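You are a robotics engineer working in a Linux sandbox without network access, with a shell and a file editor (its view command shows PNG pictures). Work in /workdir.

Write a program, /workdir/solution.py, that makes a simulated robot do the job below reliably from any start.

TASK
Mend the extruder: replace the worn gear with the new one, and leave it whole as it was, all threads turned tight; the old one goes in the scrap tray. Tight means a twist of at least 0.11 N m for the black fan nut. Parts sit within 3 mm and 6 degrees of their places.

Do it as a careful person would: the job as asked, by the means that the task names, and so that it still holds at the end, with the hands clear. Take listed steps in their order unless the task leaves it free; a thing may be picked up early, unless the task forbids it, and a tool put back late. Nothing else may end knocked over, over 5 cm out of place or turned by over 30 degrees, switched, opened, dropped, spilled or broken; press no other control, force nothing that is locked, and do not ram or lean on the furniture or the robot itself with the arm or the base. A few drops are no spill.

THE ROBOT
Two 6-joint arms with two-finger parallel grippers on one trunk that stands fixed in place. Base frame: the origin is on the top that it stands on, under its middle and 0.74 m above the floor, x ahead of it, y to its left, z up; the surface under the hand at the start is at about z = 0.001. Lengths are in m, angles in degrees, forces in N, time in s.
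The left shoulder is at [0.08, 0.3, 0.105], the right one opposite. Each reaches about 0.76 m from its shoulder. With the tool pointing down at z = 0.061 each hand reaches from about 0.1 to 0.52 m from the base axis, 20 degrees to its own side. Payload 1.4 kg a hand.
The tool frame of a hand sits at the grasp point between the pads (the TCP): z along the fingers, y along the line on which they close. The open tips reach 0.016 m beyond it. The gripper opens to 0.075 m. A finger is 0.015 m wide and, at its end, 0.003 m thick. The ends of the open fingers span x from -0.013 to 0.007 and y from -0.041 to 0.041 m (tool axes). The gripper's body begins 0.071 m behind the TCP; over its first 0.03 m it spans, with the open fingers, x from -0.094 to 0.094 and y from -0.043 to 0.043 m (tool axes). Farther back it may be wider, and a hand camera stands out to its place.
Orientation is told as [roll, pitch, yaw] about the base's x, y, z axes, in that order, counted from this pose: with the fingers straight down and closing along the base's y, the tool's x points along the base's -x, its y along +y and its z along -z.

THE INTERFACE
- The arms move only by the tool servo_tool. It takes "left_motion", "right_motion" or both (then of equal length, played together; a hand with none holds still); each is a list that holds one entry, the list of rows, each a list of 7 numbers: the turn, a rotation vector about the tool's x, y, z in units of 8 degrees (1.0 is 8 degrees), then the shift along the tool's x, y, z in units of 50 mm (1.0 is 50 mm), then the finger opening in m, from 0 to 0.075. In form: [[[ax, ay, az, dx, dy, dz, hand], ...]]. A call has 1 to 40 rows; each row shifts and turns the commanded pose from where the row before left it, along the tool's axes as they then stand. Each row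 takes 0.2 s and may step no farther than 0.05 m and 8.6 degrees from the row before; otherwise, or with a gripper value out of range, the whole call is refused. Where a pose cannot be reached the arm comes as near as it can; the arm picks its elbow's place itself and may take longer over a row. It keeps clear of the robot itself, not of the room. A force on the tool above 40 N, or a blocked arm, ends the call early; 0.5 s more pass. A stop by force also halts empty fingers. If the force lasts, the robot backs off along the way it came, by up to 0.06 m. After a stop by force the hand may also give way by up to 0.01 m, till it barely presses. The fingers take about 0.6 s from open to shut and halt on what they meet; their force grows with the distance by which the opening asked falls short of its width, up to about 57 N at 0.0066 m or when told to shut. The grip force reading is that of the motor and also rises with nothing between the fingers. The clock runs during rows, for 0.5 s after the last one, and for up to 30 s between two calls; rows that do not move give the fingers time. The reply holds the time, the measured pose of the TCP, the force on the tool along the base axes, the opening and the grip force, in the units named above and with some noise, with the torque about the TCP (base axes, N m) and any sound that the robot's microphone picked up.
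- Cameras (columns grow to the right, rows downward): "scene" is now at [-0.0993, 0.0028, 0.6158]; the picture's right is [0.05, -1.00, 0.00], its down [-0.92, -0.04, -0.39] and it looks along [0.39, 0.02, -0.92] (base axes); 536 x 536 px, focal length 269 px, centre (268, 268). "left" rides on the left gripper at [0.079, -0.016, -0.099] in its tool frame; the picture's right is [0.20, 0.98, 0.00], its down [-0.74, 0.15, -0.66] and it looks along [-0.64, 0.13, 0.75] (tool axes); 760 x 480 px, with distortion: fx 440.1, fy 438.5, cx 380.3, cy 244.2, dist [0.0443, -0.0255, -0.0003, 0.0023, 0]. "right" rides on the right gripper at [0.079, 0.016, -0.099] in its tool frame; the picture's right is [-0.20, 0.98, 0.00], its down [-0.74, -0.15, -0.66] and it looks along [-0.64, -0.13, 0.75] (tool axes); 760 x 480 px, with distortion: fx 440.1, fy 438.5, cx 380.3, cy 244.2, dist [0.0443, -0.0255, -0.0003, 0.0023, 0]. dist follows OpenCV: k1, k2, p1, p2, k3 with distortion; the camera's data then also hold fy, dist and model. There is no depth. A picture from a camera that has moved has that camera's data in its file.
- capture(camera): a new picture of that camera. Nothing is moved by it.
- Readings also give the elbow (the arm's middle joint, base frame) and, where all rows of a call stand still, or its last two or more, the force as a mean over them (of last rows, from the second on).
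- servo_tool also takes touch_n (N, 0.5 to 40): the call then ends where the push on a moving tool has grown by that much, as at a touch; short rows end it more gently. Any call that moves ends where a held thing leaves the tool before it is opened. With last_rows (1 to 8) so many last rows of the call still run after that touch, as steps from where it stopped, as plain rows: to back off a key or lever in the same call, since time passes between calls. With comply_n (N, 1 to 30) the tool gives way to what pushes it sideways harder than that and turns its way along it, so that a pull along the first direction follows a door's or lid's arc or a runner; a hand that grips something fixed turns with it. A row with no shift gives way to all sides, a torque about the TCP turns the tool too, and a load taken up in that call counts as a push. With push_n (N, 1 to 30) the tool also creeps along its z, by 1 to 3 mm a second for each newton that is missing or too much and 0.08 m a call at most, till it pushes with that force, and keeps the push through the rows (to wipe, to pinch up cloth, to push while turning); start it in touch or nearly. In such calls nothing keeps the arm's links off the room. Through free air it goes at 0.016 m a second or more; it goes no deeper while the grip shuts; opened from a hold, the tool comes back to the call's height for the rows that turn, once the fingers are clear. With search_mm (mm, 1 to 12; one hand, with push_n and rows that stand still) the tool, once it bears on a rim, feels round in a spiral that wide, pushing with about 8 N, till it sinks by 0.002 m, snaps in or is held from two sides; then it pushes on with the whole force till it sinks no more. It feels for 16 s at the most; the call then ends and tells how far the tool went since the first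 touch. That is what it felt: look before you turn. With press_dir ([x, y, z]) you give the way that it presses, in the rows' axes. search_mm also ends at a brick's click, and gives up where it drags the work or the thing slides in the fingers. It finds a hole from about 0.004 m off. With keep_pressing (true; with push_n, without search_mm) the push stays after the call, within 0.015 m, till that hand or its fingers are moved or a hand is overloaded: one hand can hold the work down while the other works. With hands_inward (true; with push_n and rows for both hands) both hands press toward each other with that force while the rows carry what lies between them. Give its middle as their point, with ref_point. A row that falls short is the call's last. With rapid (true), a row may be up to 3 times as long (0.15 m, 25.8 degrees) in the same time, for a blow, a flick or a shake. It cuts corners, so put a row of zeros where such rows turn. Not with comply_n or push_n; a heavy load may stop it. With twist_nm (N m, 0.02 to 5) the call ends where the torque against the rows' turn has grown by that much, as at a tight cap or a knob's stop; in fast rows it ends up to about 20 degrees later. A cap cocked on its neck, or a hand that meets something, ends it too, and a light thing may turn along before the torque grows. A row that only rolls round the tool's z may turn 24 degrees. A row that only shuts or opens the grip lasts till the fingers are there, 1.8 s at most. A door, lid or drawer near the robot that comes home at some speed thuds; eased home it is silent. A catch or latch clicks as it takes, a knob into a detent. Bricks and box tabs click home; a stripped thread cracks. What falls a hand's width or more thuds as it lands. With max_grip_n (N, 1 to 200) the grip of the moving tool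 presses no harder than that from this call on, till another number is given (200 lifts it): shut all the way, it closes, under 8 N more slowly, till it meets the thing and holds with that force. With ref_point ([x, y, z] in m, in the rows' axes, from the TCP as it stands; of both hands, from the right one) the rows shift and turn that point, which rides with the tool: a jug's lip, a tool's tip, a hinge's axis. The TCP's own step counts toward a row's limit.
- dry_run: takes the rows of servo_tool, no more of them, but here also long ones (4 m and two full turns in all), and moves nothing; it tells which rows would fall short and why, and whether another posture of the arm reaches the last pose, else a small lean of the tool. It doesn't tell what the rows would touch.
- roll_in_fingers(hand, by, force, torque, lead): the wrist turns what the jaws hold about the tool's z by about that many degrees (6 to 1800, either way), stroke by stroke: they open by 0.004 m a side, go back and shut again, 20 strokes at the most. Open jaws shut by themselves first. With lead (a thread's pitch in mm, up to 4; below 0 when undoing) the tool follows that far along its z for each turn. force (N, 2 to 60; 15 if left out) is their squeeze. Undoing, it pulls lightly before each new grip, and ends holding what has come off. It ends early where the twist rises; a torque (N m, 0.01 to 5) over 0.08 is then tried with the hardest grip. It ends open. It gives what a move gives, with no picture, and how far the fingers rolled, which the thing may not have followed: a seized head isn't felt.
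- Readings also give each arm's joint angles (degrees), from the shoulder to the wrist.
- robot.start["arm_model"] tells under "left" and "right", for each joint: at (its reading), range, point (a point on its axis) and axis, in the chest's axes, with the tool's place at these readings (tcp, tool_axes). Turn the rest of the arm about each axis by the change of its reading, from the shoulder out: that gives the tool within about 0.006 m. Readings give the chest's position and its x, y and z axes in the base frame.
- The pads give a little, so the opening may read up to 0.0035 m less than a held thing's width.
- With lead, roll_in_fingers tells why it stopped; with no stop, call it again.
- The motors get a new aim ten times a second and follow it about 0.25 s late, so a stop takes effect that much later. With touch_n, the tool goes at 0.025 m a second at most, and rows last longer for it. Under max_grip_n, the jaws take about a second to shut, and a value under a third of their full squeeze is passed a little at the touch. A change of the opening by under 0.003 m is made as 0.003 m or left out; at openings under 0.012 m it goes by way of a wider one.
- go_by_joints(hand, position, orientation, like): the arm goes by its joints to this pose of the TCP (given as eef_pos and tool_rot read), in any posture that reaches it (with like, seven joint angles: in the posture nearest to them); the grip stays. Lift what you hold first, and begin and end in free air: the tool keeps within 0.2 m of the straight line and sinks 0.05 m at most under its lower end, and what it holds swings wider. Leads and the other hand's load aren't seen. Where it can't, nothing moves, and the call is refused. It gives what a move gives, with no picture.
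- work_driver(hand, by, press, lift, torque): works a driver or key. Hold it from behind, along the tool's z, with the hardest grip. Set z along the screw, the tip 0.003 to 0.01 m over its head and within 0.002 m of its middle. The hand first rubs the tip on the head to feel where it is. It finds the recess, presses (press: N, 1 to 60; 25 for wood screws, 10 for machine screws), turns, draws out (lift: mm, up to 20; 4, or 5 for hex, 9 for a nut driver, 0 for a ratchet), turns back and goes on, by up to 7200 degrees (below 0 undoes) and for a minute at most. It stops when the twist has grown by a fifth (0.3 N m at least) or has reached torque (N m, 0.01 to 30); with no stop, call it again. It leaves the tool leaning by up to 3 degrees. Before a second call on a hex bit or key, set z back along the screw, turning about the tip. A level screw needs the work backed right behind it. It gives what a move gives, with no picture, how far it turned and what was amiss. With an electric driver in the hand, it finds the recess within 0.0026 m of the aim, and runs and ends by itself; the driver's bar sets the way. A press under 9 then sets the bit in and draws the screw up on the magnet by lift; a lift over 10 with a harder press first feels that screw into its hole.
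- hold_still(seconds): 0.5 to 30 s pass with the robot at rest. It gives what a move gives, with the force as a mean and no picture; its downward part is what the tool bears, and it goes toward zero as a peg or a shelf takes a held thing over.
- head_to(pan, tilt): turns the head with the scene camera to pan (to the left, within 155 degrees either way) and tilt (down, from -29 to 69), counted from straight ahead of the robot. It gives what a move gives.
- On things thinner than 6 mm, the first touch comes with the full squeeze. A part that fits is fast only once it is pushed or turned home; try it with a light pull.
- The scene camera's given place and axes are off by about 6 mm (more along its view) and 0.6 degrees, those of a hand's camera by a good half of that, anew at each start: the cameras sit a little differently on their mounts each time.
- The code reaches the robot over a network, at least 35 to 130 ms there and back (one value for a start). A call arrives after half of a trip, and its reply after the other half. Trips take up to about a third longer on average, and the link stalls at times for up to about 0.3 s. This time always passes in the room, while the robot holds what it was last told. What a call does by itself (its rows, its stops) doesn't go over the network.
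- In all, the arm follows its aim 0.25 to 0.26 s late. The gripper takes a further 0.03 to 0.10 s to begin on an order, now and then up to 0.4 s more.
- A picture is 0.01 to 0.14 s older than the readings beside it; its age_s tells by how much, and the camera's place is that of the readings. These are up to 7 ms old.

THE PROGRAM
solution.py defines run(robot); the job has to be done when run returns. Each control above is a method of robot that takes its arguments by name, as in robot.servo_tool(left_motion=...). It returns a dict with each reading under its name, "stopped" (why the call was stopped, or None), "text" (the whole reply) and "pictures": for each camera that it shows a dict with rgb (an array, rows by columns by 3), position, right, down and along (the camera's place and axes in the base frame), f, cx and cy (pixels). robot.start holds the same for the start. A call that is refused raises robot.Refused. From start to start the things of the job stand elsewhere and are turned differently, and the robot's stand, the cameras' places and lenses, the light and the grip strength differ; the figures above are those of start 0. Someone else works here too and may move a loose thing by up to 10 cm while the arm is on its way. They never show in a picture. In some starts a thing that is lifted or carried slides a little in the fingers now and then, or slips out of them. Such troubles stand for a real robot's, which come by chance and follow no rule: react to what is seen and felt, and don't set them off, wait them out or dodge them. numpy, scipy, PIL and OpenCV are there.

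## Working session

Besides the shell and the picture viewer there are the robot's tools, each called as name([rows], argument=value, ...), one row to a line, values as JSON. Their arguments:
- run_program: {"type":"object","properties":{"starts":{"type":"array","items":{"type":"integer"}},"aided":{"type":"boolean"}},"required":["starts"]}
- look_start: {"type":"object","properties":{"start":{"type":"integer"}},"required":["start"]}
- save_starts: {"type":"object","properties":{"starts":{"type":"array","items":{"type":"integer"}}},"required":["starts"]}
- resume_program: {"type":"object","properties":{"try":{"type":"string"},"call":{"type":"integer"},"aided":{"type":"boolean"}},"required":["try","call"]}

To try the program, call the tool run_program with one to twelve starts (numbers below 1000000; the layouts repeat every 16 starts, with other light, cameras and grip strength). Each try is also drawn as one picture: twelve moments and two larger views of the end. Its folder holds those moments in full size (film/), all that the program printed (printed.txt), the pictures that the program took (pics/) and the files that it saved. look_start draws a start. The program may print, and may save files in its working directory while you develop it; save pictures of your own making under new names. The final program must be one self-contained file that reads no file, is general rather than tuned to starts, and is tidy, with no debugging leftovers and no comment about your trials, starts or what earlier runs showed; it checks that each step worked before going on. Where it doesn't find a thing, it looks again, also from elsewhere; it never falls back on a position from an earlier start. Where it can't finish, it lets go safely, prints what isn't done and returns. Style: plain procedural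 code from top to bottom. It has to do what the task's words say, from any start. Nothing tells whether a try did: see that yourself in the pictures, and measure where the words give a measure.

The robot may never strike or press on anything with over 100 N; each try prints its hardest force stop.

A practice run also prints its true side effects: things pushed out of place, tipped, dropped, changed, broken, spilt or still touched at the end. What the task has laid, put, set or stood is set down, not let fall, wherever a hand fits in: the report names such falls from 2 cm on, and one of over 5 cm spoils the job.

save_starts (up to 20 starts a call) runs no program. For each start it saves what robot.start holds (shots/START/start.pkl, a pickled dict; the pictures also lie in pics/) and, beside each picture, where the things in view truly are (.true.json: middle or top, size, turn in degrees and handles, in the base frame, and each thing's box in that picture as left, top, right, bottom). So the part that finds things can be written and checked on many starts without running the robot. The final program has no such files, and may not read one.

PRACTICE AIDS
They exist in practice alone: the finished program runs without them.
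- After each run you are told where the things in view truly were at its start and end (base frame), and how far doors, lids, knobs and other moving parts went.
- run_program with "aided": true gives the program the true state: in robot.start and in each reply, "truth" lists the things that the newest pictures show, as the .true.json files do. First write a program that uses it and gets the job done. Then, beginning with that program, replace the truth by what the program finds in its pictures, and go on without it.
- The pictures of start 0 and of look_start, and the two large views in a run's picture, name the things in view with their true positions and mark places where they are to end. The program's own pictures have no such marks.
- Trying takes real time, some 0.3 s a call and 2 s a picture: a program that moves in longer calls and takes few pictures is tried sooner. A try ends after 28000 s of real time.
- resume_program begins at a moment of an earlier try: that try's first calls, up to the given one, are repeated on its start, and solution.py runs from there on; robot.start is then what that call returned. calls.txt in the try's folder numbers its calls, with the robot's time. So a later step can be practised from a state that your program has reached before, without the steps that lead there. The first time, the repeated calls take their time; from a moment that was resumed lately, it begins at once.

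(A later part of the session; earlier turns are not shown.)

```bash
cd /workdir && cat dev/p1.py dev/p2.py
```

```text
"""Mend the extruder: strip it, scrap the worn gear, fit the new one and build it up again.

One arm does the work, a part at a time. It first measures its own errors against the extruder, and
looks again before every grasp and after every release. Lengths are in metres, and poses are 4 x 4
matrices. A "read" pose is what the motors report, every other pose is a true one.
"""
from types import SimpleNamespace

import cv2
import numpy as np
from scipy import fft
from scipy.optimize import least_squares
from scipy.spatial.transform import Rotation

MM = 0.001
DEG = np.pi / 180
UP = np.array([0.0, 0.0, 1.0])
OPEN = 0.075

# The extruder in its own frame, whose origin lies under the motor shaft at table level.
STUDS = np.array([[0.016, -0.016], [-0.016, 0.016]])
STUD_TOP = 0.125
SHAFT_TOP = 0.082
BOARD = (0.040, 0.060, 0.0108)
PITCH = 0.7 * MM
HOVER = 0.132

# The table with or without a mat on it, and the scrap tray's half length, half width and rim.
FLOOR = 0.001
TRAY = (0.054, 0.042, 0.023)
TRAY_FLOOR = 0.006

# The hand keeps this far from the robot's mast and arm bases, and goes no farther behind the extruder.
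MAST, ARM_BASE, LEAFLET = 0.05, 0.072, 0.21

# The grip in N, the twist to tighten to in N m (well over the 0.11 asked for), and angles in degrees.
GRIP = 30
TIGHT = 0.19
STROKE = 120
LEANS = (0, 6, 12, 18, 24)
TURNS = (0, 25, -25, 50, -50, 75, -75, 100, -100)

# The fingers in the tool frame with the jaws shut: outer front edge and inner back edge.
TIP = 0.016
FINGER_FRONT = np.array([[5.6, 2.8, 15.2], [5.6, 7.5, -11], [5.7, 25.2, -53]]) * MM
FINGER_BACK = np.array([[-6.1, 0, 15.2], [-10.1, 0, 11], [-20, 0, -1], [-55.3, 2.7, -39]]) * MM

# Colour steps across an edge (inside minus outside); ANY takes every kind of step.
ANY, LIGHT, YELLOW, WOOD, RED, BLUE, STEEL = np.array(
    [[0, 0, 0], [0.4, 0.4, 0.4], [0.5, 0.5, -1], [0.8, 0.2, -0.7], [1, -0.6, -0.4], [-1, -0.2, 1.2], [-0.5, 0, 1]])

job = SimpleNamespace()


class Mishap(Exception):
    """A step went wrong, but may be tried again."""


class Trouble(Exception):
    """The job cannot be finished."""


# ---------------------------------------------------------------- poses

def pose(p=(0, 0, 0), rotvec=(0, 0, 0)):
    T = np.eye(4)
    T[:3, :3] = cv2.Rodrigues(np.array(rotvec, float))[0]
    T[:3, 3] = p
    return T


def inv(T):
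    return np.linalg.inv(T)


def apply(T, points):
    return np.asarray(points) @ T[:3, :3].T + T[:3, 3]


def turn_of(T):
    return Rotation.from_matrix(T[:3, :3]).as_rotvec()


def shifted(T, d):
    return pose(d) @ T


def turned(T, rotvec, about):
    return pose(about, rotvec) @ pose(-np.asarray(about)) @ T


def between(A, B, s):
    T = pose(rotvec=turn_of(B @ inv(A)) * s) @ A
    T[:3, 3] = A[:3, 3] + s * (B[:3, 3] - A[:3, 3])
    return T


def upright(p, yaw):
    return pose(p, UP * yaw * DEG)


def yaw_of(T):
    return np.arctan2(T[1, 0] - T[0, 1], T[0, 0] + T[1, 1]) / DEG


def tilt_of(T):
    return np.arccos(np.clip(T[2, 2], -1, 1)) / DEG


def wrapped(angle, period=360):
    return (angle + period / 2) % period - period / 2


def hand_pose(tip, yaw, lean=0.0):
    """Fingertips at tip, the camera looking along yaw, the fingers leaning forward from plumb."""
    return upright(tip, yaw) @ pose(rotvec=(0, np.pi - lean * DEG, 0)) @ pose((0, 0, -TIP))


def tip_of(T):
    return apply(T, (0, 0, TIP))


def facing(T):
    """The yaw of a hand's pose."""
    return np.arctan2(-T[0, 1], T[1, 1]) / DEG


# ---------------------------------------------------------------- arms

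def make_arm(side):
    model = job.robot.start["arm_model"][side]
    used = [0, 1, 3, 4, 5, 6]
    chest = np.array(job.robot.start["chest position"])
    arm = SimpleNamespace(side=side, zero=np.array(model["at"])[used] * DEG, home=np.eye(4))
    arm.range = np.array(model["range"])[used] * DEG
    arm.points = np.array(model["point"])[used] + chest
    arm.axes = np.array(model["axis"])[used]
    arm.axes /= np.linalg.norm(arm.axes, axis=1, keepdims=True)
    arm.home[:3, :3] = Rotation.from_matrix(np.array(model["tool_axes"]).T).as_matrix()
    arm.home[:3, 3] = np.array(model["tcp"]) + chest
    arm.errors = np.zeros(16)
    arm.sightings = []
    arm.rest = None
    arm.opening = OPEN
    arm.held = None
    return arm


def reading(arm, name):
    return np.array(job.reply[f"{arm.side}_{name}"])


def width(arm):
    return float(reading(arm, "grip_width"))


def read_pose(arm):
    rot = Rotation.from_euler("xyz", reading(arm, "tool_rot"), degrees=True).as_rotvec()
    return pose(reading(arm, "eef_pos"), rot) @ pose(rotvec=(0, np.pi, 0))


def forward(arm, q):
    """The tool's pose at joint angles q, and its Jacobian."""
    T = np.eye(4)
    axes, points = [], []
    for axis, point, angle in zip(arm.axes, arm.points, q - arm.zero):
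        axes.append(T[:3, :3] @ axis)
        points.append(apply(T, point))
        step = pose(rotvec=axis * angle)
        step[:3, 3] = point - step[:3, :3] @ point
        T = T @ step
    T = T @ arm.home
    return T, np.c_[np.cross(axes, T[:3, 3] - points), axes].T


def bearing_of(arm, point):
    """The direction in which the arm reaches out to a point."""
    return np.arctan2(point[1] - arm.points[0, 1], point[0] - arm.points[0, 0]) / DEG


def joints(arm, target):
    """Joint angles for a pose as the motors read it; None where the arm is too short."""
    heading = bearing_of(arm, apply(target, (-0.043, 0, -0.167)))
    roll = wrapped(facing(target) - heading)
    q = np.array([heading * arm.axes[0, 2], 12, 86, 70, 90, roll * arm.axes[5, 2]]) * DEG
    for _ in range(16):
        T, jacobian = forward(arm, q)
        miss = np.r_[target[:3, 3] - T[:3, 3], turn_of(target @ inv(T))]
        if np.abs(miss).max() < 1e-6:
            return q
        step = np.linalg.solve(jacobian.T @ jacobian + 1e-6 * np.eye(6), jacobian.T @ miss)
        q = q + step * min(1, 0.4 / np.abs(step).max())
    return None


def joint_errors(q, errors):
    sag = errors[6:9] * (np.sin(np.cumsum(q[1:4])) - (0.2, 1, 0))
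    return errors[:6] + np.r_[0, sag, 0, 0]


def modelled(arm, q, errors):
    """Where the tool truly is, given joint offsets, sag and the offsets of base and tool."""
    T = pose(errors[9:12]) @ forward(arm, q + joint_errors(q, errors))[0] @ pose(errors[12:15])
    return turned(T, UP * errors[15], T[:3, 3])


def true_of(arm, read):
    q = joints(arm, read)
    if q is None:
        return read
    T = modelled(arm, q, arm.errors)
    if arm.rest is not None:
        place, fix = arm.rest
        T = between(T, fix @ T, np.exp(-np.sum((T[:3, 3] - place) ** 2) / 0.08 ** 2))
    return T


def read_of(arm, target):
    read = target
    for _ in range(4):
        read = read @ inv(true_of(arm, read)) @ target
    return read


def where(arm):
    return true_of(arm, read_pose(arm))


def leeway(arm, q):
    """Degrees left to the nearest joint limit; negative beyond it."""
    return min((q - arm.range[:, 0]).min(), (arm.range[:, 1] - q).min(), q[2] - 25 * DEG) / DEG


def slack(arm, target):
    q = joints(arm, shifted(target, -arm.errors[9:12]))
    return -90.0 if q is None else leeway(arm, q - joint_errors(q, arm.errors))


def learn(arm, read, true):
    """Refit the arm's errors to all sightings; what is left of the newest holds near it."""
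    arm.sightings.append((joints(arm, read), true))
    spread = np.r_[[2 * DEG] * 6, [1 * DEG] * 3, 8 * MM, 8 * MM, 4 * MM, [1.5 * MM] * 3, 1 * DEG]

    def misses(x):
        out = [x]
        for q, seen in arm.sightings[:5] + arm.sightings[5:][-10:]:
            T = modelled(arm, q, x * spread)
            out += [(tip_of(T) - tip_of(seen)) / (0.4 * MM), turn_of(T @ inv(seen)) / (0.2 * DEG)]
        return np.concatenate(out)

    arm.errors = least_squares(misses, arm.errors / spread, max_nfev=4).x * spread
    arm.rest = true[:3, 3], true @ inv(modelled(arm, arm.sightings[-1][0], arm.errors))
# ---------------------------------------------------------------- pictures

def prepare(picture):
    view = SimpleNamespace(rgb=picture["rgb"], pose=np.eye(4))
    axes = np.column_stack([picture["right"], picture["down"], picture["along"]])
    view.pose[:3, :3] = Rotation.from_matrix(axes).as_matrix()
    view.pose[:3, 3] = picture["position"]
    view.focal = np.array([picture["f"], picture.get("fy", picture["f"])])
    view.centre = np.array([picture["cx"], picture["cy"]]) - 0.5
    view.dist = np.array(picture.get("dist", np.zeros(5)), float)
    view.smooth = cv2.GaussianBlur(view.rgb.astype(np.float32), (0, 0), 0.8)
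    view.slopes = [cv2.Sobel(view.smooth, -1, 1 - k, k, ksize=1) / 2 for k in (0, 1)]
    view.free = np.zeros(view.rgb.shape[:2], np.uint8)
    view.free[6:-4, 4:-4] = 1
    return view


def capture(camera):
    return prepare(job.robot.capture(camera=camera)["pictures"][camera])


def pixels(view, points):
    points = apply(inv(view.pose), points)
    depth = np.maximum(points[..., 2], 0.01)
    x, y = np.clip(points[..., 0] / depth, -1.5, 1.5), np.clip(points[..., 1] / depth, -1.5, 1.5)
    k1, k2, p1, p2, k3 = view.dist
    r2 = x * x + y * y
    gain = 1 + r2 * (k1 + r2 * (k2 + r2 * k3))
    bent = [x * gain + 2 * p1 * x * y + p2 * (r2 + 2 * x * x),
            y * gain + 2 * p2 * x * y + p1 * (r2 + 2 * y * y)]
    return np.stack(bent, -1) * view.focal + view.centre


def mask_out(view, points, margin=3):
    hull = cv2.convexHull(pixels(view, points).round().astype(np.int32))
    cv2.fillConvexPoly(view.free, hull, 0)
    cv2.polylines(view.free, [hull], True, 0, 2 * margin + 1)


def unmasked(view, uv):
    height, width = view.free.shape
    at = np.clip(uv.round(), 0, (width - 1, height - 1)).astype(int)
    return view.free[at[..., 1], at[..., 0]] > 0


def colours(view, points):
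    return cv2.remap(view.smooth, pixels(view, points).astype(np.float32), None, cv2.INTER_LINEAR)


def look(arm):
    """A picture of the hand's camera, with its true pose and the fingers masked out."""
    view = capture(arm.side)
    view.read = view.pose @ inv(arm.told_mount)
    view.tool = true_of(arm, view.read)
    view.pose = view.tool @ arm.mount
    front = np.r_[FINGER_FRONT, FINGER_FRONT * (1, 0, 1)]
    for piece in (np.r_[front[[0, 1, 3, 4]], FINGER_BACK[:3]], np.r_[front[[1, 2, 4, 5]], FINGER_BACK[2:]]):
        for sign in (1, -1):
            mask_out(view, apply(view.tool, (piece + (0, width(arm) / 2, 0)) * (1, sign, 1)))
    view.free[380:] = 0
    return view


def from_above(view, centre, reach, step):
    """The picture as seen from straight above the level of centre; x runs down the rows."""
    span = np.arange(-reach, reach, step)
    places = np.stack(np.meshgrid(span, span, [0.0], indexing="ij"), -1)[:, :, 0] + centre
    return cv2.GaussianBlur(colours(view, places), (0, 0), 0.8), unmasked(view, pixels(view, places)), places


# ---------------------------------------------------------------- edge models
# An edge model has a row for each point: place, direction (the inside lies to its left, seen from
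# above) and colour step. A solid is (x, y, foot, top, radius) or (x, y, foot, top, half x, half y).

def line(a, b, n, colour=ANY):
    a, b = np.array(a, float), np.array(b, float)
    share = (np.arange(n) + 0.5) / n
    return np.c_[a + np.outer(share, b - a), np.tile(np.r_[(b - a) / np.linalg.norm(b - a), colour], (n, 1))]


def arc(centre, radius, n, colour=ANY, start=0, end=360):
    t = (start + (end - start) * (np.arange(n) + 0.5) / n) * DEG
    out = np.c_[np.cos(t), np.sin(t), 0 * t]
    return np.c_[centre + radius * out, np.sign(end - start) * np.cross(UP, out), np.tile(colour, (n, 1))]


def box(hx, hy, z, n, colour=ANY, inset=1.5 * MM):
    corners = np.array([[-hx, -hy, z], [hx, -hy, z], [hx, hy, z], [-hx, hy, z]])
    sides = []
    for a, b in zip(corners, np.roll(corners, -1, 0)):
        cut = inset * (b - a) / np.linalg.norm(b - a)
        sides.append(line(a + cut, b - cut, n, colour))
    return np.vstack(sides)


def flanks(centre, radius, foot, top, eye, n, colour=ANY):
    """The two outlines of an upright cylinder as seen from eye."""
    to = eye[:2] - centre
    way, half = np.arctan2(to[1], to[0]), np.arccos(min(radius / np.linalg.norm(to), 1))
    right, left = (centre + radius * np.array([np.cos(t), np.sin(t)]) for t in (way + half, way - half))
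    return np.r_[line([*right, foot], [*right, top], n, colour), line([*left, top], [*left, foot], n, colour)]


def moved(T, edges):
    return np.c_[apply(T, edges[:, :3]), edges[:, 3:6] @ T[:3, :3].T, edges[:, 6:]]


def hidden(points, eye, solids, skin=0.3 * MM):
    """Which points the solids hide from eye."""
    ray = eye - points + 1e-9
    out = np.zeros(len(points), bool)
    for x, y, foot, top, *size in solids:
        rel = points - (x, y, (foot + top) / 2)
        half = np.array([size[0], size[-1], (top - foot) / 2]) - skin
        ends = np.sort([(-half - rel) / ray, (half - rel) / ray], axis=0)
        enter, leave = ends[0].max(1), ends[1].min(1)
        if len(size) == 1:
            a, b = (ray[:, :2] ** 2).sum(1), (rel[:, :2] * ray[:, :2]).sum(1)
            root = np.sqrt(np.maximum(b * b - a * ((rel[:, :2] ** 2).sum(1) - half[0] ** 2), 0))
            enter, leave = np.maximum(enter, (-b - root) / a), np.minimum(leave, (-b + root) / a)
        out |= leave > np.maximum(enter, 0)
    return out


def outline(view, edges):
    """The pixels of an edge model, and their inward normals."""
    uv = pixels(view, edges[:, :3])
    along = pixels(view, edges[:, :3] + 0.1 * MM * edges[:, 3:6]) - uv
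    along /= np.linalg.norm(along, axis=1, keepdims=True) + 1e-12
    return uv, np.c_[along[:, 1], -along[:, 0]]


def contrast(view, uv, normals, steps):
    """How strongly each edge point's colour step shows at its row of trial pixels."""
    grid = uv.astype(np.float32)
    rise = sum(cv2.remap(view.slopes[k], grid, None, cv2.INTER_LINEAR) * normals[:, None, k:k + 1] for k in (0, 1))
    strength = np.where(steps.any(1)[:, None], (rise * steps[:, None]).sum(2), 0.6 * np.linalg.norm(rise, axis=2))
    return np.maximum(strength, 0) * unmasked(view, uv)


def nearest_edges(view, uv, normals, steps, reach):
    """The distance along its normal from each point to the best edge near it, and that edge's strength."""
    s = np.arange(-reach - 0.5, reach + 0.6, 0.5)
    r = contrast(view, uv[:, None] + s[:, None] * normals[:, None], normals, steps)
    peak = (r[:, 1:-1] >= r[:, :-2]) & (r[:, 1:-1] > r[:, 2:]) & (r[:, :-2] * r[:, 2:] > 0)
    merit = peak * np.sqrt(r[:, 1:-1]) * np.exp(-(s[1:-1] / reach) ** 2)
    i, k = np.arange(len(r)), merit.argmax(1) + 1
    a, b, c = r[i, k - 1], r[i, k], r[i, k + 1]
    return s[k] + 0.25 * (a - c) / np.minimum(a - 2 * b + c, -1e-6), b * (merit.max(1) > 0)


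def fit(view, edges, pivot, spread, sweep=0, reaches=(5, 4, 3, 2, 2)):
    """Move an edge model onto the picture's edges; returns that move and the share of edges found.

    spread is the doubt in the model's six freedoms (mm and degrees, along and about the axes of
    pivot), and sweep the pixels by which it may be off as a whole.
    """
    spread = np.array(spread) * np.repeat([MM, DEG], 3)

    def move(x):
        return pivot @ pose(x[:3] * spread[:3], x[3:] * spread[3:]) @ inv(pivot)

    def slopes(x, uv):
        return np.stack([pixels(view, apply(move(x + 0.01 * e), edges[:, :3])) - uv for e in np.eye(6)], 2) / 0.01

    x = np.zeros(6)
    if len(edges) < 6:
        return np.eye(4), 0.0
    if sweep:
        uv, normals = outline(view, edges)
        span = np.arange(-sweep, sweep + 0.1, 1.5)
        offsets = np.stack(np.meshgrid(span, span), -1).reshape(-1, 2)
        few = slice(None, None, len(edges) // 200 + 1)
        merit = np.sqrt(contrast(view, uv[few, None] + offsets, normals[few], edges[few, 6:])).sum(0)
        J = slopes(x, uv).mean(0)
        x = J.T @ np.linalg.solve(J @ J.T + 0.1 * np.eye(2), offsets[merit.argmax()])
    for reach in reaches:
        uv, normals = outline(view, moved(move(x), edges))
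        off, strength = nearest_edges(view, uv, normals, edges[:, 6:], reach)
        J = np.einsum("nk,nkj->nj", normals, slopes(x, uv))
        dx = np.zeros(6)
        for _ in range(4):
            weight = np.clip(strength / 4, 0, 1) / (1 + ((off - J @ dx) / (reach / 4)) ** 2) / (reach / 3) ** 2
            dx = np.linalg.solve(J.T @ (J * weight[:, None]) + np.eye(6), J.T @ (weight * off) - x)
        x = x + dx
    found = (np.abs(off - J @ dx) < 0.8) & (strength > 1.2)
    return move(x), found.sum() / max(unmasked(view, uv).sum(), 0.4 * len(edges))


def matches(view, edges, centre, reach, yaws, step, count):
    """The best places and yaws for a flat edge model, standing at the level of centre."""
    top = edges[0, 2] * UP
    picture, valid, places = from_above(view, centre + top, reach, step)
    rise = np.gradient(picture, axis=0) + 1j * np.gradient(picture, axis=1)
    size = fft.next_fast_len(len(picture) + int(np.abs(edges[:, :2]).max() * 1.5 / step))
    fields = []
    for colour in np.unique(edges[:, 6:], axis=0):
        field, order = (rise @ colour, 1) if colour.any() else ((rise * rise).mean(2), 2)
        field = (valid * field / (np.abs(field) + 1.5 ** order)).astype(np.complex64)
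        fields.append((edges[(edges[:, 6:] == colour).all(1)], order, fft.fft2(field, (size, size))))
    scores = []
    for yaw in yaws:
        total = 0
        for chosen, order, spectrum in fields:
            chosen = moved(upright((0, 0, 0), yaw), chosen)
            stamp = np.zeros((size, size), np.complex64)
            np.add.at(stamp, tuple((chosen[:, :2] / step).round().astype(int).T), (1j * chosen[:, 3] - chosen[:, 4]) ** order)
            total = total + spectrum * np.conj(fft.fft2(stamp))
        scores.append(fft.ifft2(total).real[:len(picture), :len(picture)] / len(edges))
    score, turn = np.max(scores, 0), np.argmax(scores, 0)
    best = []
    for _ in range(count):
        row, column = np.unravel_index(score.argmax(), score.shape)
        best.append((upright(places[row, column] - top, yaws[turn[row, column]]), score[row, column]))
        cv2.circle(score, (int(column), int(row)), int(max(0.6 * np.abs(edges[:, :2]).max() / step, 3)), -1, -1)
    return best
```

```bash
cd /workdir && cat dev/p3.py dev/p4.py
```

```text
# ---------------------------------------------------------------- the parts
# A part's own frame has its origin in the middle of its foot.

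def holes(z, radius, colour, corners=((1, 1), (-1, -1), (1, -1), (-1, 1))):
    return np.vstack([arc((0.016 * x, 0.016 * y, z), radius, 8, -colour) for x, y in corners])


def guard_face(z):
    quarter = [arc(UP * z, r * MM, n, YELLOW, a, b) for r, n, a, b in
               ((3.8, 2, 65, 25), (5.95, 3, 22, 68), (10.25, 5, 78, 12), (12.45, 6, 10, 80), (16.7, 7, 82, 8))]
    for near, far in ((7 * MM, 9 * MM), (13.3 * MM, 15.5 * MM)):
        quarter += [line((near, -1.1 * MM, z), (far, -1.1 * MM, z), 2, YELLOW),
                    line((far, 1.1 * MM, z), (near, 1.1 * MM, z), 2, YELLOW)]
    quarters = [moved(upright((0, 0, 0), 90 * k), np.vstack(quarter)) for k in range(4)]
    return np.vstack(quarters + [holes(z, 2.3 * MM, YELLOW), box(0.0205, 0.0205, z, 10, YELLOW)])


def fan_face(z):
    return np.vstack([box(0.0205, 0.0205, z, 12), holes(z, 2.5 * MM, ANY), arc(UP * z, 17.4 * MM, 20),
                      arc(UP * z, 7.57 * MM, 32, LIGHT)])


def sink_face(z):
    fins = []
    for y in np.array([-19.95, -10.38, -6.92, -3.46, 0, 3.46, 6.92, 10.38, 19.95]) * MM:
        fins += [line((-0.018, y - 0.76 * MM, z), (0.018, y - 0.76 * MM, z), 5, LIGHT),
                 line((0.018, y + 0.76 * MM, z), (-0.018, y + 0.76 * MM, z), 5, LIGHT),
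                 line((0.0205, y - 0.3 * MM, z), (0.0205, y + 0.3 * MM, z), 3, LIGHT),
                 line((-0.0205, y + 0.3 * MM, z), (-0.0205, y - 0.3 * MM, z), 3, LIGHT)]
    return np.vstack(fins)


def cover_face(z):
    return np.vstack([box(0.021, 0.021, z, 14, RED), holes(z, 2.55 * MM, ANY), arc(UP * z, 3.17 * MM, 10)])


def bearing_face(z):
    return np.vstack([arc(UP * z, 7.96 * MM, 20), arc(UP * z, 6.55 * MM, 24, BLUE), arc(UP * z, 4.2 * MM, 16, -BLUE)])


def gear_face(z):
    return np.vstack([arc(UP * z, 8.65 * MM, 36), arc(UP * z, 2.8 * MM, 14, -LIGHT)])


def nut_face(z):
    return np.vstack([arc(UP * z, 8.3 * MM, 32), arc(UP * z, 2.2 * MM, 12, -LIGHT)])


def make_part(name, face, half, height, seat, bite):
    """bite is how far under the part's top the fingertips take hold."""
    part = SimpleNamespace(name=name, half=half * MM, height=height * MM, bite=bite * MM, seat=pose(seat))
    part.kind = face.__name__.replace("_face", "")
    part.face = face(part.height)
    part.round = part.half < 0.015
    part.period = 180 if part.kind == "sink" else 90
    part.opening = 2 * part.half + (0.014 if not part.round else 0.009 if part.kind == "nut" else 0.006)
    part.mouth, part.clear = (SHAFT_TOP, 0.102) if part.kind in ("gear", "bearing") else (STUD_TOP, HOVER)
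    part.place, part.pose, part.tight = "seat", job.extruder @ part.seat, False
    return part


def make_parts():
    """The new gear, and then the extruder's parts from the bottom up."""
    parts = [make_part("new gear", gear_face, 8.65, 14, (0, 0, 0.055), 6),
             make_part("worn gear", gear_face, 8.65, 14, (0, 0, 0.055), 4),
             make_part("bearing", bearing_face, 8, 8, (0, 0, 0.069), 6),
             make_part("cover", cover_face, 21, 8, (0, 0, 0.078), 6),
             make_part("heat sink", sink_face, 20.6, 11, (0, 0, 0.086), 8),
             make_part("fan", fan_face, 20.5, 10, (0, 0, 0.097), 7.5),
             make_part("fan guard", guard_face, 20.5, 6, (0, 0, 0.107), 4.5),
             make_part("far nut", nut_face, 8.35, 12, (*STUDS[0], 0.113), 8),
             make_part("near nut", nut_face, 8.35, 12, (*STUDS[1], 0.113), 8)]
    parts[0].place, parts[0].pose = "lost", job.extruder @ pose((-0.1, 0, FLOOR))
    return parts


def solid_of(part, at=(0, 0, 0)):
    return (at[0], at[1], at[2], at[2] + part.height, *[part.half] * (1 if part.round else 2))


def corners_of(part, P):
    ring = arc((0, 0, 0), part.half, 12) if part.round else box(part.half, part.half, 0, 4, inset=-0.3 * part.half)
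    ring = np.clip(ring[:, :3], -part.half, part.half)
    return apply(P, np.r_[ring, ring + UP * part.height])


def part_edges(part, P, view):
    """The edges that a part at pose P shows to a camera."""
    eye = apply(inv(P), view.pose[:3, 3])
    if part.round:
        foot, colour = (3 * MM, -LIGHT) if part.kind == "nut" else (0, ANY)
        way = np.arctan2(eye[1], eye[0]) / DEG
        sides = np.r_[arc(UP * foot, part.half, 16, colour, way - 80, way + 80),
                      flanks(np.zeros(2), part.half, foot, part.height, eye, 4, colour)]
    else:
        sides = box(part.half, part.half, 0, 12)
        if part.kind == "sink":
            sides = np.r_[sides, holes(3 * MM, 2.7 * MM, ANY)]
            sides = sides[(sides[:, 2] == 0) | (sides[:, 0] * eye[0] > 0)]
        sides = sides[(sides[:, 2] > 0) | ~hidden(sides[:, :3], eye, [solid_of(part)])]
    return moved(P, np.r_[part.face, sides])


def looks_like(part, P, view):
    """Whether a thing at P has the colour that tells the round parts apart."""
    rings = [arc(UP * part.height, r, 24)[:, :3] for r in (5.4 * MM, 0.014)]
    (red, green, blue), around = np.median(colours(view, apply(P, rings)), axis=1) + 3
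    if part.round: note('      colour', np.array([red, green, blue]), around)
    brassy = red > 1.5 * blue or red > 150
    return {"bearing": blue > 1.15 * red, "gear": brassy, "nut": not brassy and blue < 1.6 * red}.get(part.kind, True)


# ---------------------------------------------------------------- the extruder

def seated():
    return [part for part in job.parts if part.place == "seat"]


def extruder_solids(without=None):
    solids = [(0, 0, 0.010, 0.024, 0.0255, 0.0255), (0, 0, 0.024, 0.055, 0.021, 0.021), (0, 0, 0.055, SHAFT_TOP, 0.0025),
              (0.0005, -0.0145, 0.055, 0.068, 0.005), (-0.0025, 0.0165, 0.055, 0.067, 0.0075, 0.004),
              (0, 0.025, 0.057, 0.065, 0.004, 0.005)]
    for stud in STUDS:
        solids += [(*stud, 0.055, 0.078, 0.0045), (*stud, 0.078, STUD_TOP - MM, 0.002)]
    return solids + [solid_of(part, part.seat[:3, 3]) for part in seated() if part is not without]


def in_view(view, edges, without=None):
    """The edges that the extruder does not hide."""
    home = inv(job.extruder)
    return edges[~hidden(apply(home, edges[:, :3]), apply(home, view.pose[:3, 3]), extruder_solids(without))]


def board_edges():
    return box(*BOARD, 16, WOOD, 6 * MM)


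def extruder_edges(view, without=None):
    eye = apply(inv(job.extruder), view.pose[:3, 3])
    edges = [board_edges(), box(0.0211, 0.0211, 0.055, 14, RED)]
    edges += [arc((0, y, 0.0113), 4.25 * MM, 10, STEEL) for y in (0.048, -0.048)]
    for stud in STUDS:
        edges += [arc((*stud, 0.078), 4.5 * MM, 14), flanks(stud, 1.8 * MM, 0.082, 0.111, eye, 8),
                  flanks(stud, 2.03 * MM, 0.115, 0.122, eye, 6)]
    edges = [moved(job.extruder, np.vstack(edges))]
    edges += [part_edges(part, job.extruder @ part.seat, view) for part in seated()
              if part is not without and part.kind != "nut"]
    return in_view(view, np.vstack(edges))
# ---------------------------------------------------------------- room to move

def hand_points(arm, opening):
    """Points on the hand, its camera and what it holds, in the tool frame."""
    fingers = [line(a, b, 3)[:, :3] for edge in (FINGER_FRONT, FINGER_BACK) for a, b in zip(edge, edge[1:])]
    fingers = np.vstack(fingers + [FINGER_FRONT, FINGER_BACK]) + (0, opening / 2, 0)
    body = [(x, y, z) for x in np.linspace(-0.094, 0.11, 8) for y in (-0.05, -0.017, 0.017, 0.05) for z in (-0.071, -0.125)]
    load = corners_of(arm.held, arm.hold) if arm.held else np.zeros((0, 3))
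    return np.vstack([fingers, fingers * (1, -1, 1), body, load])


def obstacles(without):
    """What stands about, as upright boxes with rounded corners: pose, half x, half y, top, radius."""
    things = [(job.extruder, 0.02, 0.02, STUD_TOP, 0.006), (job.extruder, *BOARD, 0), (np.eye(4), 0, 0, 1, MAST)]
    things += [(pose((0.06, side * 0.3, 0)), 0, 0, 0.3, ARM_BASE) for side in (1, -1)]
    for k in range(4):
        long, short = TRAY[k % 2], TRAY[1 - k % 2]
        things.append((job.tray @ upright((0, 0, 0), 90 * k) @ pose((0, short, 0)), long, 0, TRAY[2], 0.003))
    for part in job.parts:
        if part.place == "table" and part is not without:
            flat = 0 if part.round else part.half
            things.append((part.pose, flat, flat, part.pose[2, 3] + part.height, part.half - flat))
    return things


def gaps(points, without=None):
    """How far each point stays from the obstacles and from the leaflet, which leans back behind the work."""
    gap = LEAFLET + 0.25 * points[:, 2] - apply(inv(job.extruder), points)[:, 0]
    for P, half_x, half_y, top, radius in obstacles(without):
        outside = np.maximum(np.abs(apply(inv(P), points)[:, :2]) - (half_x, half_y), 0)
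        gap = np.minimum(gap, np.maximum(np.linalg.norm(outside, axis=1) - radius, points[:, 2] - top))
    return gap


def room(arm, T, rise, part):
    """How well the hand fits at a pose, open for a part, and up to rise above it; 1 is ample."""
    points = hand_points(arm, part.opening)
    fits = min(gaps(apply(shifted(T, UP * z), points), part).min() for z in (0, rise)) / 0.012
    return min(fits, reach_of(arm, T, rise)) if fits > 0 else fits


def reach_of(arm, T, rise):
    return min(slack(arm, shifted(T, UP * z)) for z in (0, rise)) / 3


def first_good(options, merit):
    """The first option with a merit of 1, or else the best one that will do at all."""
    best, most = None, 0.25
    for option in options:
        value = merit(option)
        if value >= 1:
            return option
        if value > most:
            best, most = option, value
    return best


def eased(arm, T):
    """A pose, with the fingers leaning outward as far as the arm needs to reach it."""
    axis = apply(upright((0, 0, 0), bearing_of(arm, T[:3, 3])), (0, -1, 0))
    options = (turned(T, axis * lean * DEG, tip_of(T)) for lean in range(0, 61, 4))
    best = first_good(options, lambda option: slack(arm, option) / 4)
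    return T if best is None else best


# ---------------------------------------------------------------- motion

def play(arm, path, **options):
    """Send the tool through read poses, as steps from the first one; returns why it was stopped."""
    rows = [np.r_[turn_of(step) / (8 * DEG), step[:3, 3] / 0.05, arm.opening].tolist() for step in inv(path[:-1]) @ path[1:]]
    for first in range(0, len(rows), 40):
        job.reply = job.robot.servo_tool(**{f"{arm.side}_motion": [rows[first:first + 40]]}, **options)
        if job.reply["stopped"]:
            break
    if arm.held and width(arm) < 2 * arm.held.half - 0.006:
        arm.held.place, arm.held.pose = "lost", where(arm) @ arm.hold
        name, arm.held = arm.held.name, None
        raise Mishap(f"the {name} slipped out of the fingers")
    return job.reply["stopped"]


def steps(A, B, pace):
    return max(np.linalg.norm(B[:3, 3] - A[:3, 3]) / pace, np.linalg.norm(turn_of(inv(A) @ B)) / (7.5 * DEG))


def leg(arm, A, B, straight):
    """Read poses from one true pose to another, straight or by joint angles, gentle at both ends."""
    marks = np.linspace(0, 1, int(steps(A, B, 0.03)) + 2 if straight else 2)
    knots = [joints(arm, read_of(arm, between(A, B, s))) for s in marks]
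    if any(q is None for q in knots) or min(leeway(arm, q) for q in knots[1:]) < 0:
        return None

    def sample(shares):
        return [forward(arm, q)[0] for q in np.transpose([np.interp(shares, marks, q) for q in np.transpose(knots)])]

    rough = sample(np.linspace(0, 1, 9))
    count = 8 * max(steps(a, b, 0.03) for a, b in zip(rough, rough[1:]))
    return sample((1 - np.cos(np.linspace(0, np.pi, int(1.6 * count) + 2))) / 2)


def route(arm, A, B, level, via):
    """Up to a level, across (by way of other poses) and down."""
    a, b = (T if tip_of(T)[2] >= level else eased(arm, shifted(T, UP * (level - tip_of(T)[2]))) for T in (A, B))
    stops = [A, a, *via, b, B]
    legs = [leg(arm, p, q, p is A and q is a or p is b and q is B) for p, q in zip(stops, stops[1:]) if p is not q]
    return None if None in legs else [legs[0][0]] + [T for part in legs for T in part[1:]]


def travel(arm, target):
    """Go through free air to a true pose, by the lowest route that keeps clear of everything."""
    here, points = where(arm), hand_points(arm, width(arm))

    def merit(path):
        if path is None:
            return 0
        clouds = np.array([apply(true_of(arm, T), points) for T in path])
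        flat = clouds.reshape(-1, 3)
        gap = np.minimum(gaps(flat), flat[:, 2] - FLOOR).reshape(len(path), -1).min(1)
        wanted = [gap[end] - 0.002 + 0.3 * np.linalg.norm(clouds[:, 0] - clouds[end, 0], axis=1) for end in (0, -1)]
        return 1 + (gap - np.minimum(np.min(wanted, 0), 0.015)).min() / 0.012

    routes = (route(arm, here, target, level, via) for via in ([], [overlook(arm, 0.17)]) for level in (0, 0.06, 0.15, 0.18))
    path = first_good(routes, merit)
    if path is None:
        note('NOWAY', tip_of(here), facing(here), tilt_of(here @ pose(rotvec=(0, np.pi, 0))), tip_of(target), facing(target), tilt_of(target @ pose(rotvec=(0, np.pi, 0))), [round(merit(route(arm, here, target, level, via)), 2) for via in ([], [overlook(arm, 0.17)]) for level in (0, 0.06, 0.15, 0.18)])
        raise Mishap("there is no clear way to go")
    if play(arm, path):
        raise Mishap("the arm was stopped on its way")
    if not settle(arm, target, 0.004, 2):
        raise Mishap("the arm did not get there")


def overlook(arm, height, turn=0, lean=0, aside=(0, 0)):
    """A pose above the extruder, seen from the arm's side."""
    tip = apply(job.extruder, (*aside, height))
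    return eased(arm, hand_pose(tip, bearing_of(arm, tip) + turn, lean))


def slide(arm, target, pace=0.006, **options):
    """Go straight to a true pose; returns why the tool was stopped."""
    here = where(arm)
    shares = np.linspace(0, 1, int(steps(here, target, pace)) + 2)
    return play(arm, [read_of(arm, between(here, target, s)) for s in shares], **options)


def settle(arm, target, within=0.4 * MM, tries=5):
    """Correct the tool's place until the joints' friction leaves it on the target."""
    for attempt in range(tries + 1):
        here = where(arm)
        miss = np.linalg.norm((tip_of(target) - tip_of(here)) * (1, 1, 0.6))
        if miss < within and np.linalg.norm(turn_of(target @ inv(here))) < max(0.6 * DEG, 10 * within):
            return True
        if attempt < tries:
            A, B = read_pose(arm), read_of(arm, between(here, target, 0.7 if attempt else 1))
            play(arm, [between(A, B, s) for s in np.linspace(0, 1, int(steps(A, B, 0.01)) + 2)] + [B, B])
    return False


def lower(arm, target, tries=4):
    """Go down to a pose until something bears the tool; returns the height that is left."""
    left = where(arm)[2, 3] - target[2, 3]
    for _ in range(tries):
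        stopped = slide(arm, target, 0.004, touch_n=3)
        before, left = left, where(arm)[2, 3] - target[2, 3]
        state(arm, 'lower %.1f' % (left / MM))
        if not stopped or before - left < 0.5 * MM:
            break
    return left


def grip(arm, opening, force=200):
    arm.opening = opening
    play(arm, [np.eye(4)] * 2, max_grip_n=force)
```

```bash
cd /workdir && cat dev/p5.py
```

```text
# ---------------------------------------------------------------- the lie of the land

def spread_arms(arms):
    """Swing both hands up and outward, where they hide nothing and are in nobody's way."""
    for arm in arms:
        here = where(arm)
        out = turned(shifted(here, UP * 0.05), UP * np.sign(arm.points[0, 1]) * 50 * DEG, arm.points[0])
        if play(arm, leg(arm, here, eased(arm, out), False)):
            raise Trouble("an arm was stopped while it swung aside")


def find_extruder(view):
    """The pose of the wooden board that carries a yellow fan guard."""
    for P, _ in matches(view, board_edges(), np.array([0.3, 0, 0]), 0.36, np.arange(-45, 46, 5), 2 * MM, 8):
        guard = from_above(view, apply(P, UP * 0.113), 0.016, 2 * MM)[0].mean((0, 1))
        move, share = fit(view, moved(P, board_edges()), P, (4, 4, 0, 0, 0, 4), 0, (3, 2, 2))
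        note('board', P[:3, 3], yaw_of(move @ P), share, guard)
        if share > 0.35 and guard[1] > 1.2 * guard[2] and guard[1] > 0.7 * guard[0]:
            return move @ P
    return None


def find_tray(view, centre, reach, step):
    """The pose of the red tray, if it is in the picture."""
    best, most = None, 0.4
    for P, _ in matches(view, box(*TRAY[:2], TRAY[2] / 2, 20, RED), centre * (1, 1, 0), reach, np.arange(0, 180, 5), step, 3):
        edges = box(*TRAY, 20, RED, 4 * MM)
        to_eye = apply(inv(P), view.pose[:3, 3]) - edges[:, :3]
        edges[(np.cross(edges[:, 3:6], UP) * to_eye).sum(1) > 0, 2] = FLOOR
        move, share = fit(view, in_view(view, moved(P, edges)), P, (4, 4, 1, 0, 0, 4), 0, (8, 5, 3, 2, 2))
        inside, valid, _ = from_above(view, apply(move @ P, UP * TRAY_FLOOR), 0.025, 2 * MM)
        red = (valid & (inside[..., 0] > 1.4 * inside[..., 1])).sum() / max(valid.sum(), 100)
        note('tray', (move @ P)[:3, 3], yaw_of(move @ P), share, red)
        if share * red > most:
            best, most = move @ P, share * red
    return best


def bare_places(view):
    """Places on the table around the extruder, each with its distance from the nearest edge of anything."""
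    picture, valid, places = from_above(view, job.extruder[:3, 3], 0.33, 2.5 * MM)
    shade = np.log(picture + 20)
    edges = np.hypot(np.gradient(shade, axis=0), np.gradient(shade, axis=1)).max(2) > 0.035
    bare = cv2.distanceTransform((valid & ~edges).astype(np.uint8), cv2.DIST_L2, 5) * 2.5 * MM
    return np.dstack([places + UP * FLOOR, bare])[8:-8:4, 8:-8:4].reshape(-1, 4)


def survey():
    """Find the extruder, the tray and the bare parts of the table with the head's camera."""
    for pan, tilt in ((0, 55), (-15, 48), (15, 60), (0, 42)):
        job.reply = job.robot.head_to(pan=pan, tilt=tilt)
        view = capture("scene")
        job.extruder = find_extruder(view)
        if job.extruder is not None:
            job.parts = make_parts()
            job.tray = find_tray(view, job.extruder[:3, 3], 0.36, 2 * MM)
            if job.tray is not None:
                job.bare = bare_places(view)
                return
    raise Trouble("the extruder or the scrap tray is nowhere to be seen")


# ---------------------------------------------------------------- the arm's errors

def finger_edges(opening):
    edges = []
    for sign in (1, -1):
        front, back, end = ((np.array(points) + (0, opening / 2, 0)) * (1, sign, 1) for points in
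                            (FINGER_FRONT, FINGER_BACK, [[5.3 * MM, 0.5 * MM, TIP], [5.3 * MM, 2 * MM, TIP]]))
        edges += [line(front[k], front[k + 1], n) for k, n in enumerate((14, 20))]
        edges += [line(back[k], back[k + 1], n) for k, n in enumerate((3, 8, 20))] + [line(*end, 3)]
    return np.vstack(edges)


def find_mount(arm):
    """Measure where the camera sits on the hand, from the outline of the open fingers against the leaflet."""
    most = 0
    for turn, lean in ((0.4, 25), (1, 30), (0.7, 38), (0, 32)):
        travel(arm, overlook(arm, 0.165, -turn * bearing_of(arm, job.extruder[:3, 3]), lean))
        job.reply = job.robot.hold_still(seconds=0.5)
        view = capture(arm.side)
        arm.told_mount = inv(read_pose(arm)) @ view.pose
        for depth in (0, -5 * MM, 5 * MM):
            view.pose = arm.told_mount @ pose(UP * depth)
            move, share = fit(view, finger_edges(width(arm)), view.pose, (4, 4, 4, 0.3, 0.3, 0.3), 36, (12, 9, 6, 4, 3, 2, 2))
            if share > most:
                most, arm.mount = share, inv(move) @ view.pose
        note('mount', most, (arm.mount - arm.told_mount)[:3, 3] / MM, turn_of(arm.mount @ inv(arm.told_mount)) / DEG)
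        if most > 0.75:
            return
    if most < 0.55:
        raise Trouble("the hand's camera does not show the fingers")


def sight(arm, without=None, rough=False):
    """Measure the hand's true pose against the extruder; returns the picture, or None if it does not fit."""
    view = look(arm)
    free, believed = view.free.copy(), view.pose
    if arm.held:
        mask_out(view, corners_of(arm.held, view.tool @ arm.hold), 6)
    pivot = job.extruder @ pose(UP * max([0.07] + [part.seat[2, 3] for part in seated()]))
    if rough:
        guard = job.parts[-3]
        top = job.extruder @ guard.seat
        P = matches(view, guard.face, top[:3, 3], 0.06, yaw_of(top) + np.arange(-12, 13, 3), 0.6 * MM, 1)[0][0]
        view.pose = top @ inv(P) @ view.pose
        view.pose = inv(fit(view, in_view(view, moved(top, guard.face)), pivot, (5, 5, 6, 3, 3, 3), 6)[0]) @ view.pose
    edges = extruder_edges(view, without)
    move, share = fit(view, edges, pivot, (1.5, 1.5, 1.5, 1, 1, 1) if rough else (1.5, 1.5, 1.5, 0.4, 0.4, 0.4),
                      0 if rough else 9, (9, 6, 4, 3, 2, 2) if rough else (6, 4, 3, 2, 2))
    draw(view, moved(move, edges), 'sight')
    view.pose, view.free = inv(move) @ view.pose, free
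    note('sight', share, (tip_of(view.pose @ inv(arm.mount)) - tip_of(view.tool)) / MM, turn_of(view.pose @ inv(believed)) / DEG)
    view.tool = view.pose @ inv(arm.mount)
    if share < 0.5:
        return None
    learn(arm, view.read, view.tool)
    return view


def calibrate(arm):
    """Learn the arm's errors from pictures of the extruder, taken from several sides."""
    find_mount(arm)
    stations = [(0.15, 0, 15, (-0.01, 0)), (0.145, 60, 10, (0, 0)), (0.145, -60, 10, (0, 0)),
                (0.142, 0, 0, (-0.03, 0)), (0.142, 0, 20, (0.01, 0)), (0.15, 30, 15, (0, 0)), (0.15, -30, 15, (0, 0))]
    for height, *station in stations:
        travel(arm, overlook(arm, height if arm.sightings else 0.155, *station))
        sight(arm, rough=len(arm.sightings) < 3)
        if len(arm.sightings) == 5:
            note('errors', arm.errors[:9] / DEG, arm.errors[9:15] / MM, arm.errors[15] / DEG)
            return
    if len(arm.sightings) < 3:
        raise Trouble("the hand's camera does not show the extruder")


# ---------------------------------------------------------------- finding parts

def spot(part, view, centre, reach):
    """The pose of a part that stands on the level of centre, within reach of it, or None."""
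    others = [other.pose[:3, 3] for other in job.parts if other is not part and other.place in ("table", "tray")]
    yaws = [0] if part.round else np.arange(0, part.period, 7.5)
    best, most = None, 0.64
    for P, _ in matches(view, part.face, centre, reach, yaws, 0.8 * MM, 6 if reach > 0.05 else 2):
        edges = in_view(view, part_edges(part, P, view))
        move, share = fit(view, edges, P, (2, 2, 0.4, 0.3, 0.3, 0 if part.round else 4), 0, (4, 3, 2, 2))
        P = move @ P
        taken = sum(np.linalg.norm((P[:3, 3] - other)[:2]) < 0.008 for other in 2 * others + job.letdowns) > 1
        if share > 0.5: note('   spot', part.name, rel(P), yaw_of(P), share, taken, looks_like(part, P, view))
        if share > most and not taken and looks_like(part, P, view):
            yaw = yaw_of(part.pose)
            best, most = upright(P[:3, 3], yaw + (0 if part.round else wrapped(yaw_of(P) - yaw, part.period))), share
    if best is not None: draw(view, part_edges(part, best, view), 'far' if reach > 0.05 else 'spot')
    return best


def spot_threaded(part, view):
    """The pose of a part that is on its studs or on the shaft, at whatever height, or None."""
    seat = job.extruder @ part.seat
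    if not part.round:
        seat = seat @ upright((0, 0, 0), yaw_of(inv(seat) @ part.pose) - wrapped(yaw_of(inv(seat) @ part.pose), part.period))
    best, most = None, 0.6
    for rise in np.arange(0, part.mouth - seat[2, 3] + MM, 1.5 * MM):
        P = shifted(seat, UP * rise)
        edges = in_view(view, part_edges(part, P, view), part)
        move, share = fit(view, edges, P, (0.3, 0.3, 1, 2, 2, 0 if part.round else 1), 0, (3, 2, 2))
        if share > most:
            best, most = move @ P, share
        elif best is not None and most > 0.75 and rise > 4 * MM:
            break
    if best is not None: draw(view, part_edges(part, best, view), 'thr'); note('   threaded', part.name, rel(best), tilt_of(best), most)
    return best


def check_extruder(arm, part):
    """Look for a part on the extruder, from the present pose and then from others; says whether it is there."""
    for turn in (None, 0, 45, -45):
        if turn is not None:
            travel(arm, overlook(arm, 0.14, turn, 8))
        view = sight(arm, part)
        P = view and spot_threaded(part, view)
        truth(part)
        if P is not None:
            home = P[2, 3] - part.seat[2, 3] < 1.5 * MM and tilt_of(P) < 4
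            part.place, part.pose = "seat" if home else "threaded", P
            return True
    part.place = "lost"
    return False


def viewpoint(arm, point, turn=0):
    """A high pose from which the camera sees a point of the table between the fingertips, or None."""
    def options():
        for lean in (0, 12, 24, 36):
            for yaw in bearing_of(arm, point) + turn + np.array([0, 30, -30, 60, -60, 90, -90]):
                back = apply(upright((0, 0, 0), yaw), (-0.15 * np.sin((35 + lean) * DEG), 0, 0))
                yield hand_pose(point + back + UP * 0.15 * np.cos((35 + lean) * DEG), yaw, lean)

    def merit(T):
        eye, fits = (T @ arm.mount)[:3, 3], gaps(apply(T, hand_points(arm, OPEN))).min() / 0.02
        blocked = hidden(apply(inv(job.extruder), [point]), apply(inv(job.extruder), eye), extruder_solids(), -0.01)[0]
        return 0 if blocked or fits <= 0 else min(fits, slack(arm, T) / 4)

    return first_good(options(), merit)


def search_places(near):
    """Points of the table to look at, the nearest first."""
    grid = apply(job.extruder, [(x, y, FLOOR) for x in (-0.19, -0.08, 0.03, 0.13) for y in np.arange(-0.325, 0.33, 0.13)])
    return [near * (1, 1, 0) + UP * FLOOR] + sorted(grid, key=lambda point: np.linalg.norm(point - near))


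def search(arm, part):
    """Find a part that is not where it was thought to be."""
    grip(arm, OPEN)
    near = part.pose[:3, 3]
    if np.linalg.norm((near - job.extruder[:3, 3])[:2]) < 0.04 and check_extruder(arm, part):
        return
    for turn in (0, 50):
        for point in search_places(near):
            T = viewpoint(arm, point, turn)
            if T is None:
                continue
            travel(arm, T)
            P = spot(part, look(arm), point, 0.13)
            truth(part)
            if P is not None:
                part.place, part.pose = "table", P
                return
    raise Trouble(f"the {part.name} is nowhere to be seen")


def check_hold(arm, view):
    """Measure how the held part sits in the fingers."""
    part, most = arm.held, 0
    hinge, start = view.tool @ pose((0, 0, TIP - part.bite / 2)), view.tool @ arm.hold
    for sink, swing in ((0, 0), (3, 0), (0, 12), (0, -12), (3, 12), (3, -12), (6, 0), (0, 25), (0, -25)):
        P = hinge @ pose(UP * sink * MM, (0, swing * DEG, 0)) @ inv(hinge) @ start
        edges = part_edges(part, P, view)
        move, share = fit(view, edges, hinge, (0.7, 0.4, 1.5, 0.7, 4, 0.3 if part.round else 1), 0, (5, 3, 2, 2))
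        if share > most:
            most, seen = share, move @ P
        if most > 0.72:
            break
    if most < 0.45:
        raise Mishap(f"the {part.name} cannot be made out in the fingers")
    note('hold', part.name, most, (seen - start)[:3, 3] / MM, turn_of(seen @ inv(start)) / DEG, 'at', rel(seen), 'tilt', tilt_of(seen)); truth(part)
    draw(view, part_edges(part, seen, view), 'hold')
    arm.hold = inv(view.tool) @ seen
```

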